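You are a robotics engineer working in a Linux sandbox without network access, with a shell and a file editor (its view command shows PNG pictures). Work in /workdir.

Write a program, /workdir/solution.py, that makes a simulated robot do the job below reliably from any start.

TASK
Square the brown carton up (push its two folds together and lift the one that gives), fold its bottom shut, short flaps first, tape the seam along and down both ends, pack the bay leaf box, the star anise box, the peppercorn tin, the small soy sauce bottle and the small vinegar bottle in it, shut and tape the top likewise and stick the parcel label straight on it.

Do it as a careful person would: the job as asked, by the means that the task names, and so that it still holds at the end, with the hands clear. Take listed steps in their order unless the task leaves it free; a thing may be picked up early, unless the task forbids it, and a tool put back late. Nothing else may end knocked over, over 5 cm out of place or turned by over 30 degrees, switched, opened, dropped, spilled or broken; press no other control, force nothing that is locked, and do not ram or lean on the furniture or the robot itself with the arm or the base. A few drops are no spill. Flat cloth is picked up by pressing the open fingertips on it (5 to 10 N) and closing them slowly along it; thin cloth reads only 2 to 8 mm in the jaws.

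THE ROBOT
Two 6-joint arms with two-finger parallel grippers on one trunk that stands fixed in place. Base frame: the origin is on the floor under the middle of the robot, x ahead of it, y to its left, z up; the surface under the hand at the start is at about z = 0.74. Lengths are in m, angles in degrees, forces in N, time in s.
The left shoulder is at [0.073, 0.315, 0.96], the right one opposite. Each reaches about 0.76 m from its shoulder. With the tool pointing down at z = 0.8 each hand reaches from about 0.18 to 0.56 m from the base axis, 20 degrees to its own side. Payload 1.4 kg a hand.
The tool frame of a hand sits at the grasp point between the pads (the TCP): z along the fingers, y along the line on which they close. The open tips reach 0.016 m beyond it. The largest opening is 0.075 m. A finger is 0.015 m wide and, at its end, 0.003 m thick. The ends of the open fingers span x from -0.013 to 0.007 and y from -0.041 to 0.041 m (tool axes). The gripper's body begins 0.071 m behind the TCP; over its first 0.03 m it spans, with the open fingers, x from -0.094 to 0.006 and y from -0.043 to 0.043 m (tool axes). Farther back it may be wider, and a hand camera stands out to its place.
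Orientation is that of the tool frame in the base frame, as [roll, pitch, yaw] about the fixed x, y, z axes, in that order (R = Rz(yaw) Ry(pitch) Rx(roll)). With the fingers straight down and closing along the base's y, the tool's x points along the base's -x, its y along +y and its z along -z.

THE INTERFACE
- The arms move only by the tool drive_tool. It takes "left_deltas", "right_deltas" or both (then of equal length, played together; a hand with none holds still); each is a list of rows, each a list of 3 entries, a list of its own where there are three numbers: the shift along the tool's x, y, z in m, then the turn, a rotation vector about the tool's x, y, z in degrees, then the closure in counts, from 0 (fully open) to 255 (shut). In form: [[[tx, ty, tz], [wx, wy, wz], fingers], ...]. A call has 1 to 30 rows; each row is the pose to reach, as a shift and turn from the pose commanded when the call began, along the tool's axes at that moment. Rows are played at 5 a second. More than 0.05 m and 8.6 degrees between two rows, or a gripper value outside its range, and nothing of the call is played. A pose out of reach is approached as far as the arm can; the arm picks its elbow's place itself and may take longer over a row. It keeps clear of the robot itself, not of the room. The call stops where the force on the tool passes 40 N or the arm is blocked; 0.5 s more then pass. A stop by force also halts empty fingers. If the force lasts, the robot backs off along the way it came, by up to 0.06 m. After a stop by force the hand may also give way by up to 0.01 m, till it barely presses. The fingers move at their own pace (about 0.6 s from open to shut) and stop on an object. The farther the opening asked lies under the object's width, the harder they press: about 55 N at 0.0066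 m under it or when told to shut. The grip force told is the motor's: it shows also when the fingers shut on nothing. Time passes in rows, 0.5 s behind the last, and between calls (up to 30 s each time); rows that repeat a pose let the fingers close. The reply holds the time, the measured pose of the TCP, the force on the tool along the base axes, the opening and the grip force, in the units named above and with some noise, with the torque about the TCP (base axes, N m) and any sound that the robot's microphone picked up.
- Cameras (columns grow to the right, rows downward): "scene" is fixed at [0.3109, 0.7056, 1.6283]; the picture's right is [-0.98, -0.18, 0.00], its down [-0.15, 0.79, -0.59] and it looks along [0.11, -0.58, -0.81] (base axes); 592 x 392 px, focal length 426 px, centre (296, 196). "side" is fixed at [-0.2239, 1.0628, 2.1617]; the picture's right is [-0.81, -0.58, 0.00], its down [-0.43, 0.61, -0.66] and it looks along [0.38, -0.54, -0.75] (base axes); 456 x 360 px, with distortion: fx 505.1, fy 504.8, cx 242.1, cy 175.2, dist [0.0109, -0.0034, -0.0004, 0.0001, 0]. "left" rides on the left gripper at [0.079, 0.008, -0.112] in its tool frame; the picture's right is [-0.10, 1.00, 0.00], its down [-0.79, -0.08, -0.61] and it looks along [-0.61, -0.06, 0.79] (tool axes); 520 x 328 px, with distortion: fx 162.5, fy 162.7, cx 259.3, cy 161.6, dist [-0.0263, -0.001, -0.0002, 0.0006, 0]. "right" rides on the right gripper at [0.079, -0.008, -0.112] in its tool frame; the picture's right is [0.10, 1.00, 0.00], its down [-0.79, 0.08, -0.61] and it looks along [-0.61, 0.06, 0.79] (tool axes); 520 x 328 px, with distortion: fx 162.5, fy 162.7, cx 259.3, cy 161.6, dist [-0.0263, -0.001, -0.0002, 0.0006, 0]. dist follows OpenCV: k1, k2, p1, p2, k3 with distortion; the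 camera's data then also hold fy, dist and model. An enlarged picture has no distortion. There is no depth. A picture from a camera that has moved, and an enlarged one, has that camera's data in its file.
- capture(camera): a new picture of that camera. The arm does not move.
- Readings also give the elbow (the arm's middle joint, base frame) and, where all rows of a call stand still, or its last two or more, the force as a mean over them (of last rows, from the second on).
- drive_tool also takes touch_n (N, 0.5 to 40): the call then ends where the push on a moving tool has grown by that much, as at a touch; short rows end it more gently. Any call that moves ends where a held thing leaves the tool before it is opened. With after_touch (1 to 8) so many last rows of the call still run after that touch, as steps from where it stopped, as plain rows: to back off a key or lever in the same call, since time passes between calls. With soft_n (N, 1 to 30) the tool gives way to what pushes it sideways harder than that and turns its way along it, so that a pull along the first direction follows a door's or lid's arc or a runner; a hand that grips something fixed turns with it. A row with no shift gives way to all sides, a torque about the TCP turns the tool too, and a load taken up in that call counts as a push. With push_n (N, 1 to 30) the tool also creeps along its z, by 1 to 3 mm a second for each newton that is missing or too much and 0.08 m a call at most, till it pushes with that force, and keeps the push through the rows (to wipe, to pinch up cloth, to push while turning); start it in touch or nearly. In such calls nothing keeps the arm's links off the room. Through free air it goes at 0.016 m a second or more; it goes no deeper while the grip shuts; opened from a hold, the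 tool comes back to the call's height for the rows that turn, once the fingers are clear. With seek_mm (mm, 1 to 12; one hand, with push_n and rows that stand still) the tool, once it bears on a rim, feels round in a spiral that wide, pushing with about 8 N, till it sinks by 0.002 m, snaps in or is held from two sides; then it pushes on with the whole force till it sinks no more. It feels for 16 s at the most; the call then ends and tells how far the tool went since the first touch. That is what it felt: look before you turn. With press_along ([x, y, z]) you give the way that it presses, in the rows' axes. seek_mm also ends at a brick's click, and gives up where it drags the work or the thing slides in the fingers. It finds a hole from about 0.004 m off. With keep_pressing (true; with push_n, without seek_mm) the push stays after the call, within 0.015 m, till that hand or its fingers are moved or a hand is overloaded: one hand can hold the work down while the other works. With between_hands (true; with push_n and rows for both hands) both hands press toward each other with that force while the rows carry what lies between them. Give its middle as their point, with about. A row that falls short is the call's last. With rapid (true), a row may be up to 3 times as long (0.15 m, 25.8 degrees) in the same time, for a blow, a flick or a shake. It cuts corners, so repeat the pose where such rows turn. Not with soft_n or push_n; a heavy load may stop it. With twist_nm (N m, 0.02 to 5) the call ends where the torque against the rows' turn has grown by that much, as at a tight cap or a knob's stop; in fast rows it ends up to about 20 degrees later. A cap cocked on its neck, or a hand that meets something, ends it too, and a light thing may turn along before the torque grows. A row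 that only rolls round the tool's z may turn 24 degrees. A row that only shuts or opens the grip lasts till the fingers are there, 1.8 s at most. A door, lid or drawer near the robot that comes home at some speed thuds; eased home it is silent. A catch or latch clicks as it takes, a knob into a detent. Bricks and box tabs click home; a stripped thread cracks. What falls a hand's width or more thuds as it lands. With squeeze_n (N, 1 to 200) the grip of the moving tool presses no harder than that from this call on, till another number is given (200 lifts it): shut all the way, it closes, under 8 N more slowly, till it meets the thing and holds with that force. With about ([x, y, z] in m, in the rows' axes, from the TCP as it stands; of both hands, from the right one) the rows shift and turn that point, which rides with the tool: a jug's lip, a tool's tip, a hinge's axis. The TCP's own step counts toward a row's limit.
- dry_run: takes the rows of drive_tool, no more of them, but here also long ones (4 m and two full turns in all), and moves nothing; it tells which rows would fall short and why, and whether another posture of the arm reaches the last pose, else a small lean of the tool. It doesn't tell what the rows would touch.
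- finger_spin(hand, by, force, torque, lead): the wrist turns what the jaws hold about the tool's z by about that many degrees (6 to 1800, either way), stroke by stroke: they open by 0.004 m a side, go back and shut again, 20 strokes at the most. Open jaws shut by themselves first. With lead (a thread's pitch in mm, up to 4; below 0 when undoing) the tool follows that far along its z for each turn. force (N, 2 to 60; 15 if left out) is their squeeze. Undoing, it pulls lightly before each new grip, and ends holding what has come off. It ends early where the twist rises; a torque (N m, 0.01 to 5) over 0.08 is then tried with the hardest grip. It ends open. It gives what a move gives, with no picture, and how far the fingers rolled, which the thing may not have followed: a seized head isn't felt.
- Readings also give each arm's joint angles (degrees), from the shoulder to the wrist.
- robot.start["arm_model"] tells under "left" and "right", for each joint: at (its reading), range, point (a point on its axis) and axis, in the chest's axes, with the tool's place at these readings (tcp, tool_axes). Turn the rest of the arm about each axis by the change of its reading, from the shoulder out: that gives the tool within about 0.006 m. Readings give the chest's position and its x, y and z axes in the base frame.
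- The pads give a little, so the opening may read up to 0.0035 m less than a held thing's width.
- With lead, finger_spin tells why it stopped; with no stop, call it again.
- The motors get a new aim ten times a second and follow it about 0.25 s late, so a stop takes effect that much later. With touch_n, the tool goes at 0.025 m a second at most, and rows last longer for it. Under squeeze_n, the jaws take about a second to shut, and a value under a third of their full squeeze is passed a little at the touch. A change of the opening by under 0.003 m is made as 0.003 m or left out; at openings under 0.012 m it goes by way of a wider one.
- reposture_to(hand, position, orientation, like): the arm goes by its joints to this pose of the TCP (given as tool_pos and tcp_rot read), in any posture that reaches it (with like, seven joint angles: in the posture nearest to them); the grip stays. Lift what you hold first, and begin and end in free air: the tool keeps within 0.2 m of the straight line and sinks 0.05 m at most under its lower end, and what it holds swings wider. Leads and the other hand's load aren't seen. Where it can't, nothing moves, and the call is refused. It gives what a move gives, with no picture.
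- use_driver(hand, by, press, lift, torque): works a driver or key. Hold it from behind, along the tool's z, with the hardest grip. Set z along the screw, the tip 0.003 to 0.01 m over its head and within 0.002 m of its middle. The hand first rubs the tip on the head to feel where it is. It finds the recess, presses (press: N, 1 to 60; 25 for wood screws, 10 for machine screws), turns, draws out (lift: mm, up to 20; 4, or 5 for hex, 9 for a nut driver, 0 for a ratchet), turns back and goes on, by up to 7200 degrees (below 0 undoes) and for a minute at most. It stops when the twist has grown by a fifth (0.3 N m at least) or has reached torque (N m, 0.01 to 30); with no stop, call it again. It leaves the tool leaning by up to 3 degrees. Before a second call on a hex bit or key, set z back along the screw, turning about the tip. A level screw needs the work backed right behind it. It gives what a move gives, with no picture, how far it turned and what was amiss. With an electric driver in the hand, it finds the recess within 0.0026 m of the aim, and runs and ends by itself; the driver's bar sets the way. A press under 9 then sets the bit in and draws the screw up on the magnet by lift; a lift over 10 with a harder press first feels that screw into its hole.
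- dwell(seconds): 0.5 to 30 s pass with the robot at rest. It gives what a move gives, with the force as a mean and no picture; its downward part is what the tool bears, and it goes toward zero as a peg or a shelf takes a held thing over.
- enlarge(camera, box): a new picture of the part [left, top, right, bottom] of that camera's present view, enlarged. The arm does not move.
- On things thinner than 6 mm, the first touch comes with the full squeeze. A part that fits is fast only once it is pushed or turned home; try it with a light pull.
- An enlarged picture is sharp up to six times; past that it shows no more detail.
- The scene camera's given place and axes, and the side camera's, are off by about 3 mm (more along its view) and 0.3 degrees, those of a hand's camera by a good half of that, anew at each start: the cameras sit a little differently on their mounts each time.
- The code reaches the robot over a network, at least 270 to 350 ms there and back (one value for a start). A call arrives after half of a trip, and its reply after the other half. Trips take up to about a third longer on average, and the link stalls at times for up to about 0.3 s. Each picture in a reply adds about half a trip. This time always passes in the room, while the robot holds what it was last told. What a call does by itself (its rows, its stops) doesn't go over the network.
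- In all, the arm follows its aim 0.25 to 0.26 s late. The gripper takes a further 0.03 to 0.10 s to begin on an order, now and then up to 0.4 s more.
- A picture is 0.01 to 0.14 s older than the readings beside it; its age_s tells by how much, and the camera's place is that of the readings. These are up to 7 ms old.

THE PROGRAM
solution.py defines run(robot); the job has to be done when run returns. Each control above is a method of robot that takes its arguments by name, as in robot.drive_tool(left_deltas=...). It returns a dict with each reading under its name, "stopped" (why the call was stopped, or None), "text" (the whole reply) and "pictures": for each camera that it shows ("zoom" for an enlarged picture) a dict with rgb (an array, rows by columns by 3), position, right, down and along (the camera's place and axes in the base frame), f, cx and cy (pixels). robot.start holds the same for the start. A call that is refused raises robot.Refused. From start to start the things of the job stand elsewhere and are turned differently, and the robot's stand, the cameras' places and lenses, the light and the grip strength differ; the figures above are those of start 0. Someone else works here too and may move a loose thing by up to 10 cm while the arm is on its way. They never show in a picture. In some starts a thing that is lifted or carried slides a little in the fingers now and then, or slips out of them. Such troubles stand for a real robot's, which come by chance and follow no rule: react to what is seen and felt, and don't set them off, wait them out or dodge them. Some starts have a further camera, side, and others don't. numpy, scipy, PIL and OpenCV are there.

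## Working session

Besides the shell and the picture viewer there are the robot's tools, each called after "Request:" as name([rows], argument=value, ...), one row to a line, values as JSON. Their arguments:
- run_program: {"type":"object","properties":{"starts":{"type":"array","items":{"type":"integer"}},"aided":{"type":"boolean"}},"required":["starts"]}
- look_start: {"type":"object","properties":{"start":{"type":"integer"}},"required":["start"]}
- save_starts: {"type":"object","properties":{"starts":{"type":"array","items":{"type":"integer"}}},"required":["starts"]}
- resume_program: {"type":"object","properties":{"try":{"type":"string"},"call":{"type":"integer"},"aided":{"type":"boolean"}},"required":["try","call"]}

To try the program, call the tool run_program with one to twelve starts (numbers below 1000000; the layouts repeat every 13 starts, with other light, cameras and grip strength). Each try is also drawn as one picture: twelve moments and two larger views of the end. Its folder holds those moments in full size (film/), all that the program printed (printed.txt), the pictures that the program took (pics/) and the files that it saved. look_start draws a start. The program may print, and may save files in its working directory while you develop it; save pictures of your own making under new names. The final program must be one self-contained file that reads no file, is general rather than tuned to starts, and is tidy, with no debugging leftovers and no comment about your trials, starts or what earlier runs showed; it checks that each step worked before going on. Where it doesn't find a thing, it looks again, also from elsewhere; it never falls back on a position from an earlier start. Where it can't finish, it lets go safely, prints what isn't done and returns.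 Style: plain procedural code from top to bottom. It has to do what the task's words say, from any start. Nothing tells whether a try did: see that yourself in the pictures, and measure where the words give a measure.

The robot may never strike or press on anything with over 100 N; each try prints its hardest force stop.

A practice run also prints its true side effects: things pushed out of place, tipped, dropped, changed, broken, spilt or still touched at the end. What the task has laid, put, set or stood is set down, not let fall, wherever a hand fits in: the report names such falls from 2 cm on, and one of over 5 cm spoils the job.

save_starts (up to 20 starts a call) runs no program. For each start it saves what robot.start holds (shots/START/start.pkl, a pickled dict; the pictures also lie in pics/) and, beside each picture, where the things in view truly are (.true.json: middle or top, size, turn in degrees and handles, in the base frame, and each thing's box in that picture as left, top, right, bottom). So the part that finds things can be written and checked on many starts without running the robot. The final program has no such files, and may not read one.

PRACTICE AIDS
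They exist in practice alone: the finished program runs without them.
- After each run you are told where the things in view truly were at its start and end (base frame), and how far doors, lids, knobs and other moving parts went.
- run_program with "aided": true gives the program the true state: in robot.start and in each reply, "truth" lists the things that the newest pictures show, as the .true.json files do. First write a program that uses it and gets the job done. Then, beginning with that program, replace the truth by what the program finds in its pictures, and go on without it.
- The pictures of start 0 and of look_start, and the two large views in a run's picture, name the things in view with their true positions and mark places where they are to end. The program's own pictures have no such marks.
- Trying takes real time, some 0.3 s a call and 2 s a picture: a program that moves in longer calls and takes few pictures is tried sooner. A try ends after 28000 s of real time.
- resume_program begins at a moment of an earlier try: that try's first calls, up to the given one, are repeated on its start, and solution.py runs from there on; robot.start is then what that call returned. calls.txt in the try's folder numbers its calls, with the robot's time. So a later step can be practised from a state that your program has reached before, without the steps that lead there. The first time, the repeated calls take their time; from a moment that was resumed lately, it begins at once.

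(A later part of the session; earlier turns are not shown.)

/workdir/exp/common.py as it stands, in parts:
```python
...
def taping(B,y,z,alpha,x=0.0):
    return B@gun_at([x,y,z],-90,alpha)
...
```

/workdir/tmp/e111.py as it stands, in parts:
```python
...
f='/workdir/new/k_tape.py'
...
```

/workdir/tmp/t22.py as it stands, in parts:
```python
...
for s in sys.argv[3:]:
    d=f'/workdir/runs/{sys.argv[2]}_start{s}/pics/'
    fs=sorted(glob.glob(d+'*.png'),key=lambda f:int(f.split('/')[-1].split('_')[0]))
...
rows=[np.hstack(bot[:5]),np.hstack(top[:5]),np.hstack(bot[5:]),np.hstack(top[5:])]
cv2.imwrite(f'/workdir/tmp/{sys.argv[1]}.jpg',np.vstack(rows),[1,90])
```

View /workdir/tmp/montE.jpg

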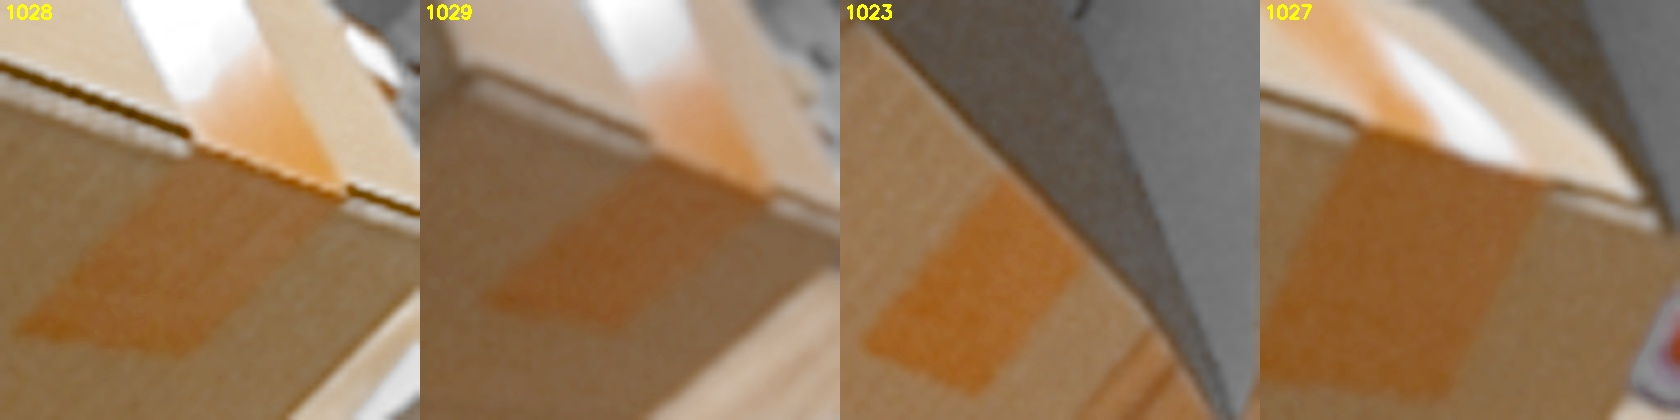

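View /workdir/tmp/montD.jpg

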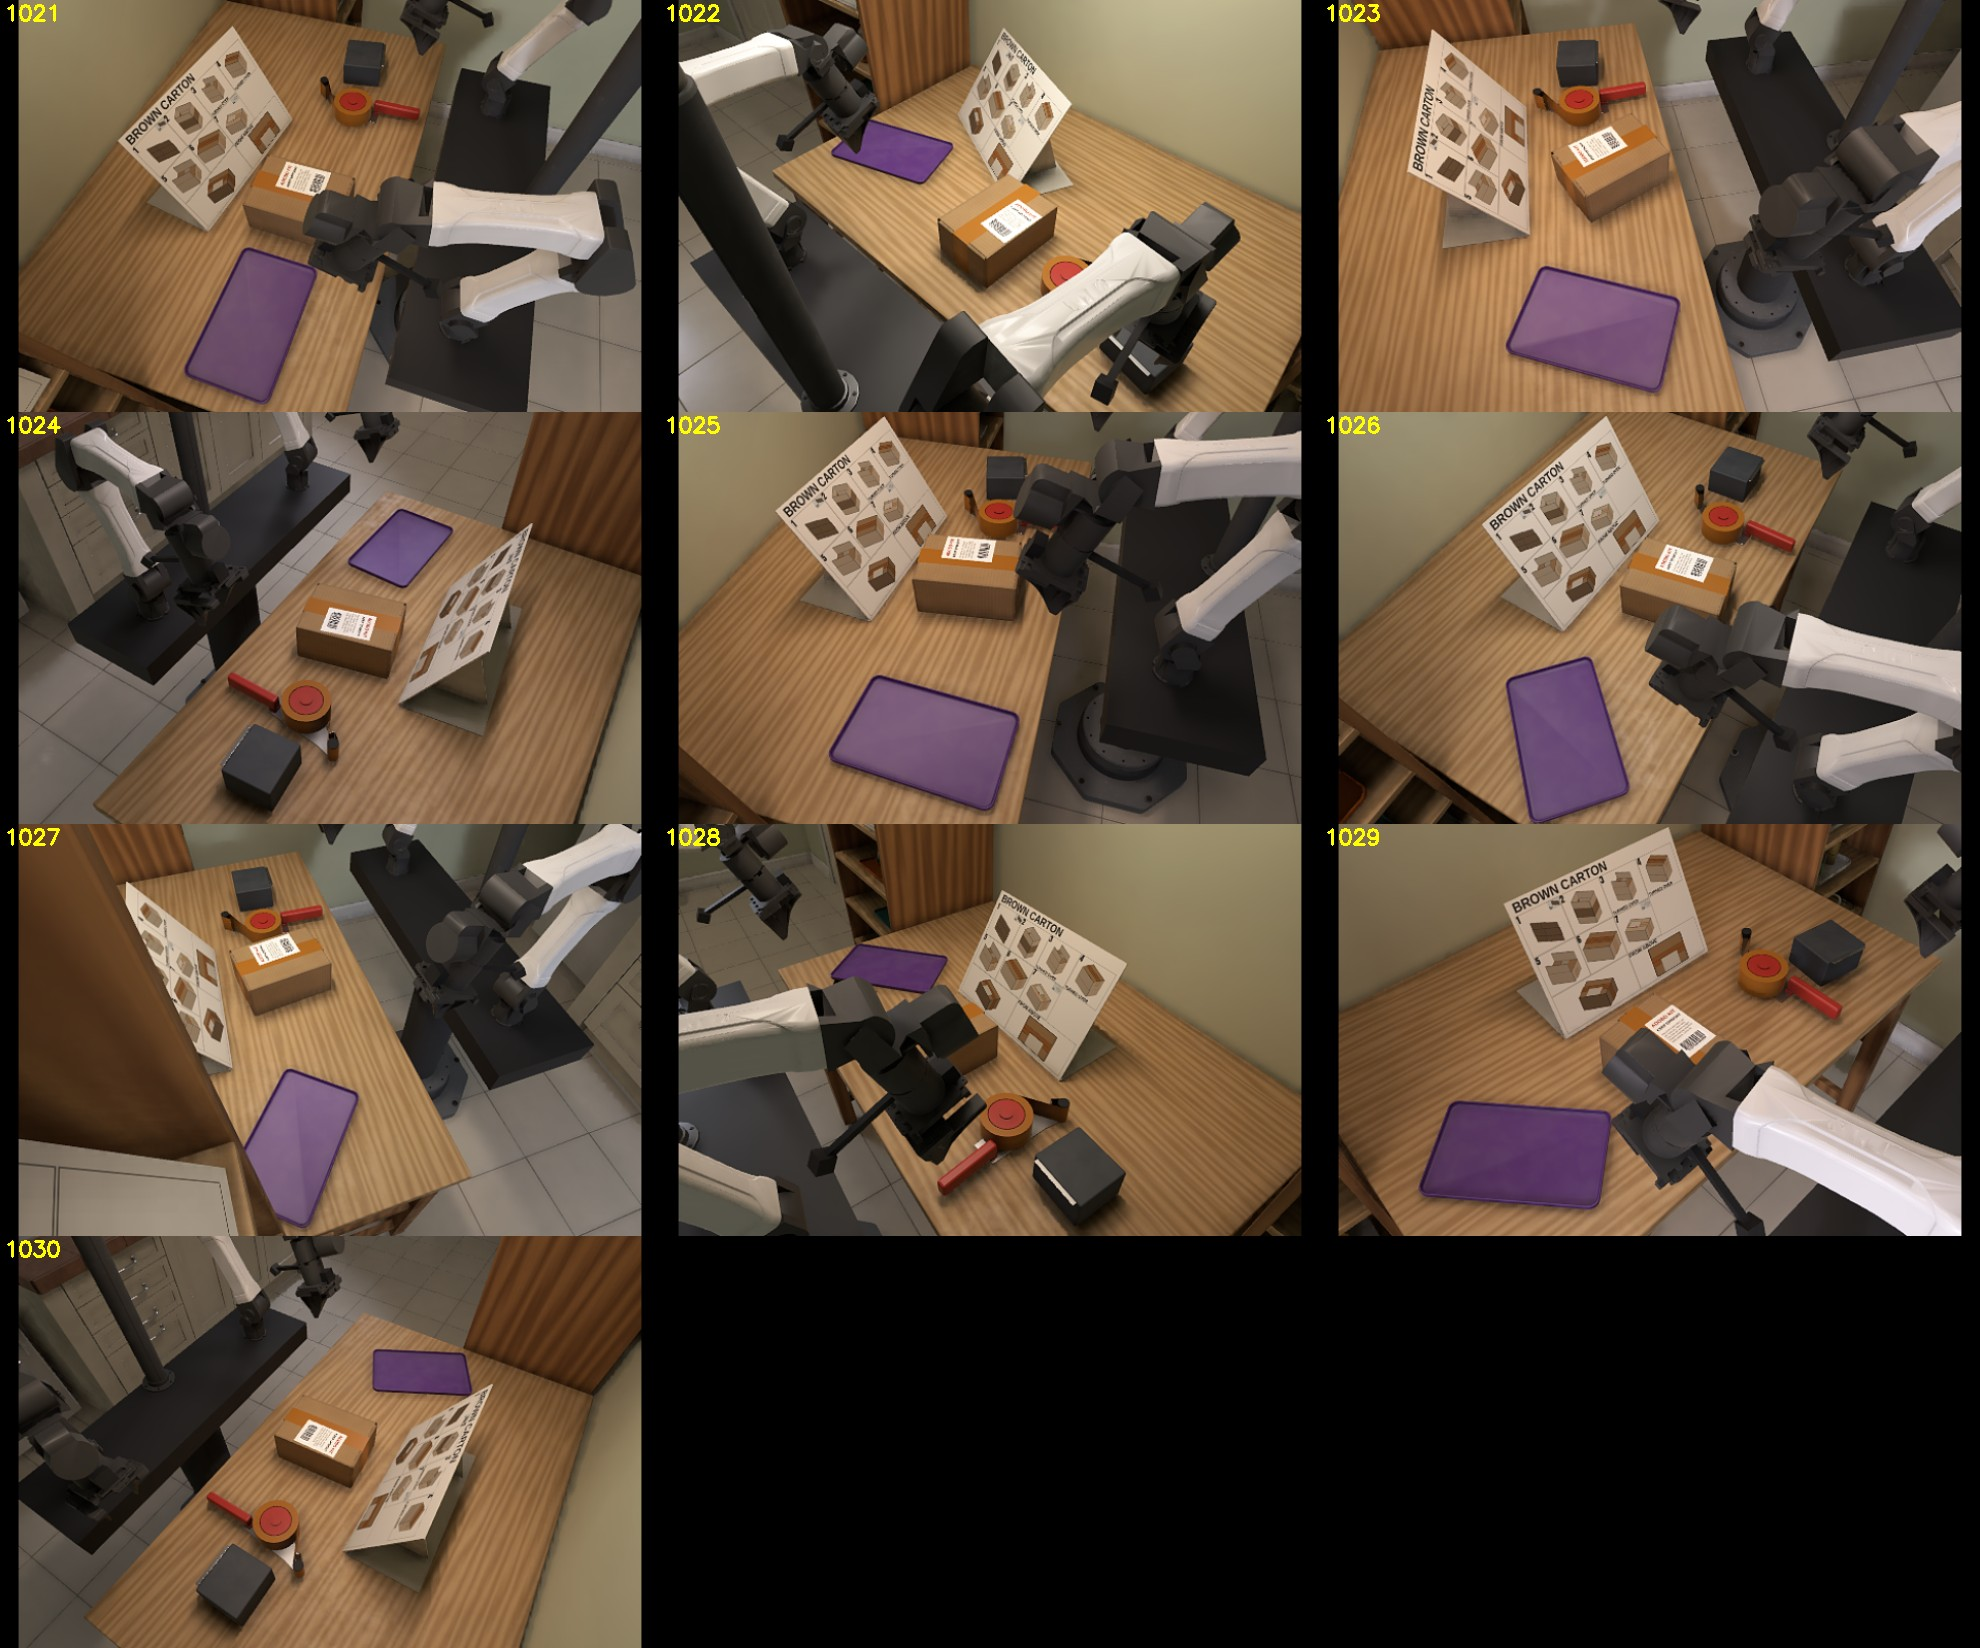

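```bash
cd /workdir && cat > tmp/t23.py <<'EOF'
"""Rectified views of the carton's left end: best fixed-camera picture after the top's taping."""
import sys,glob,cv2,numpy as np
rows=[]
def load(f,tag):
    im=cv2.imread(f); h,w=im.shape[:2]; c=int(h*0.5)
    im=im[int(h*.12):int(h*.88),max(0,w//2-c):w//2+c]
    im=cv2.resize(im,(330,250),interpolation=cv2.INTER_AREA).astype(np.float32)/255
    im=((im/np.percentile(im,99)).clip(0,1)**0.65*255).astype(np.uint8)
    hsv=cv2.cvtColor(im,cv2.COLOR_BGR2HSV); hsv[...,1]=np.clip(hsv[...,1]*1.3,0,255); im=cv2.cvtColor(hsv,cv2.COLOR_HSV2BGR)
    cv2.putText(im,tag,(4,16),0,0.5,(0,255,255),2); return im
for s in sys.argv[3:]:
    d=f'/workdir/runs/{sys.argv[2]}_start{s}/pics/'
    fs=sorted(glob.glob(d+'*.png'),key=lambda f:int(f.split('/')[-1].split('_')[0]))
    ns=[int(f.split('/')[-1].split('_')[0]) for f in fs]
    gaps=[i for i in range(1,len(ns)) if 63<=ns[i]-ns[i-1]<=115]
    g=gaps[-1]; z=[f for f in fs[g:g+12] if 'zoom' in f]; l=[f for f in fs[g:g+12] if 'left' in f]
    rows.append(np.hstack([load(f,s+' '+f.split('/')[-1][:-4]) for f in (z[2],z[3])]+[cv2.resize(cv2.imread(l[-1]),(330,250))]))
rows+= [np.zeros_like(rows[0])]*(len(rows)%2)
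cv2.imwrite(f'/workdir/tmp/{sys.argv[1]}.jpg',np.vstack([np.hstack(rows[i:i+2]) for i in range(0,len(rows),2)]),[1,90])
EOF
python3 tmp/t23.py montF 120 $(seq 1021 1030); head -3 runs/120_start1027/calls.txt; grep -il "left the tool\|thud" runs/120_start*/calls.txt; grep -i "left the tool\|thud\|stopp" runs/120_start*/calls.txt | cut -c1-200 | head
```

```text
1 6.2 s drive_tool
2 9.9 s drive_tool
3 15.0 s drive_tool
```

View /workdir/tmp/montF.jpg

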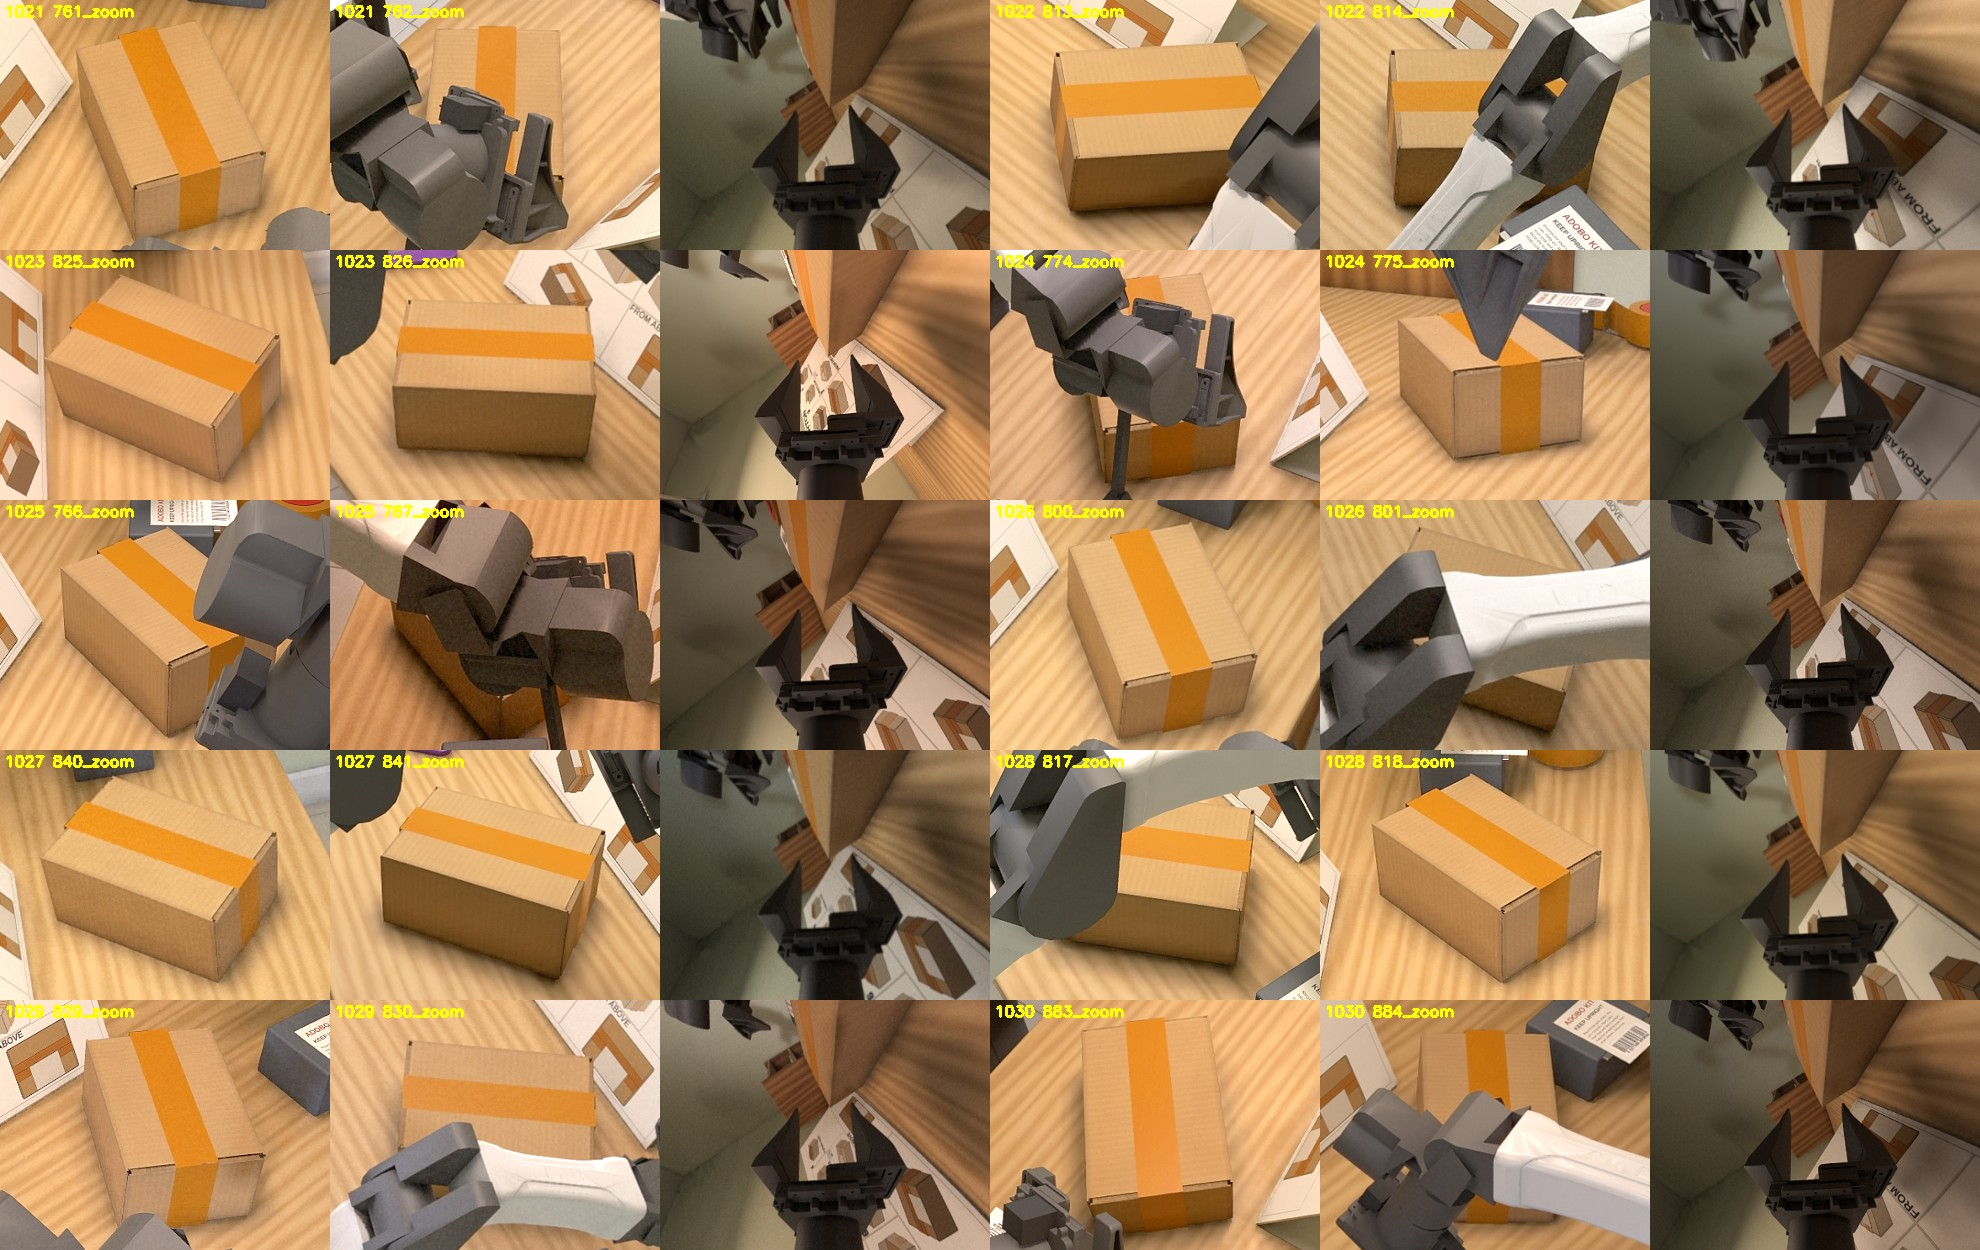

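```bash
cd /workdir && md5sum solution.py final_v3.py
```

```text
9adc926c507330f7355bb66cce35dd0d  solution.py
9adc926c507330f7355bb66cce35dd0d  final_v3.py
```

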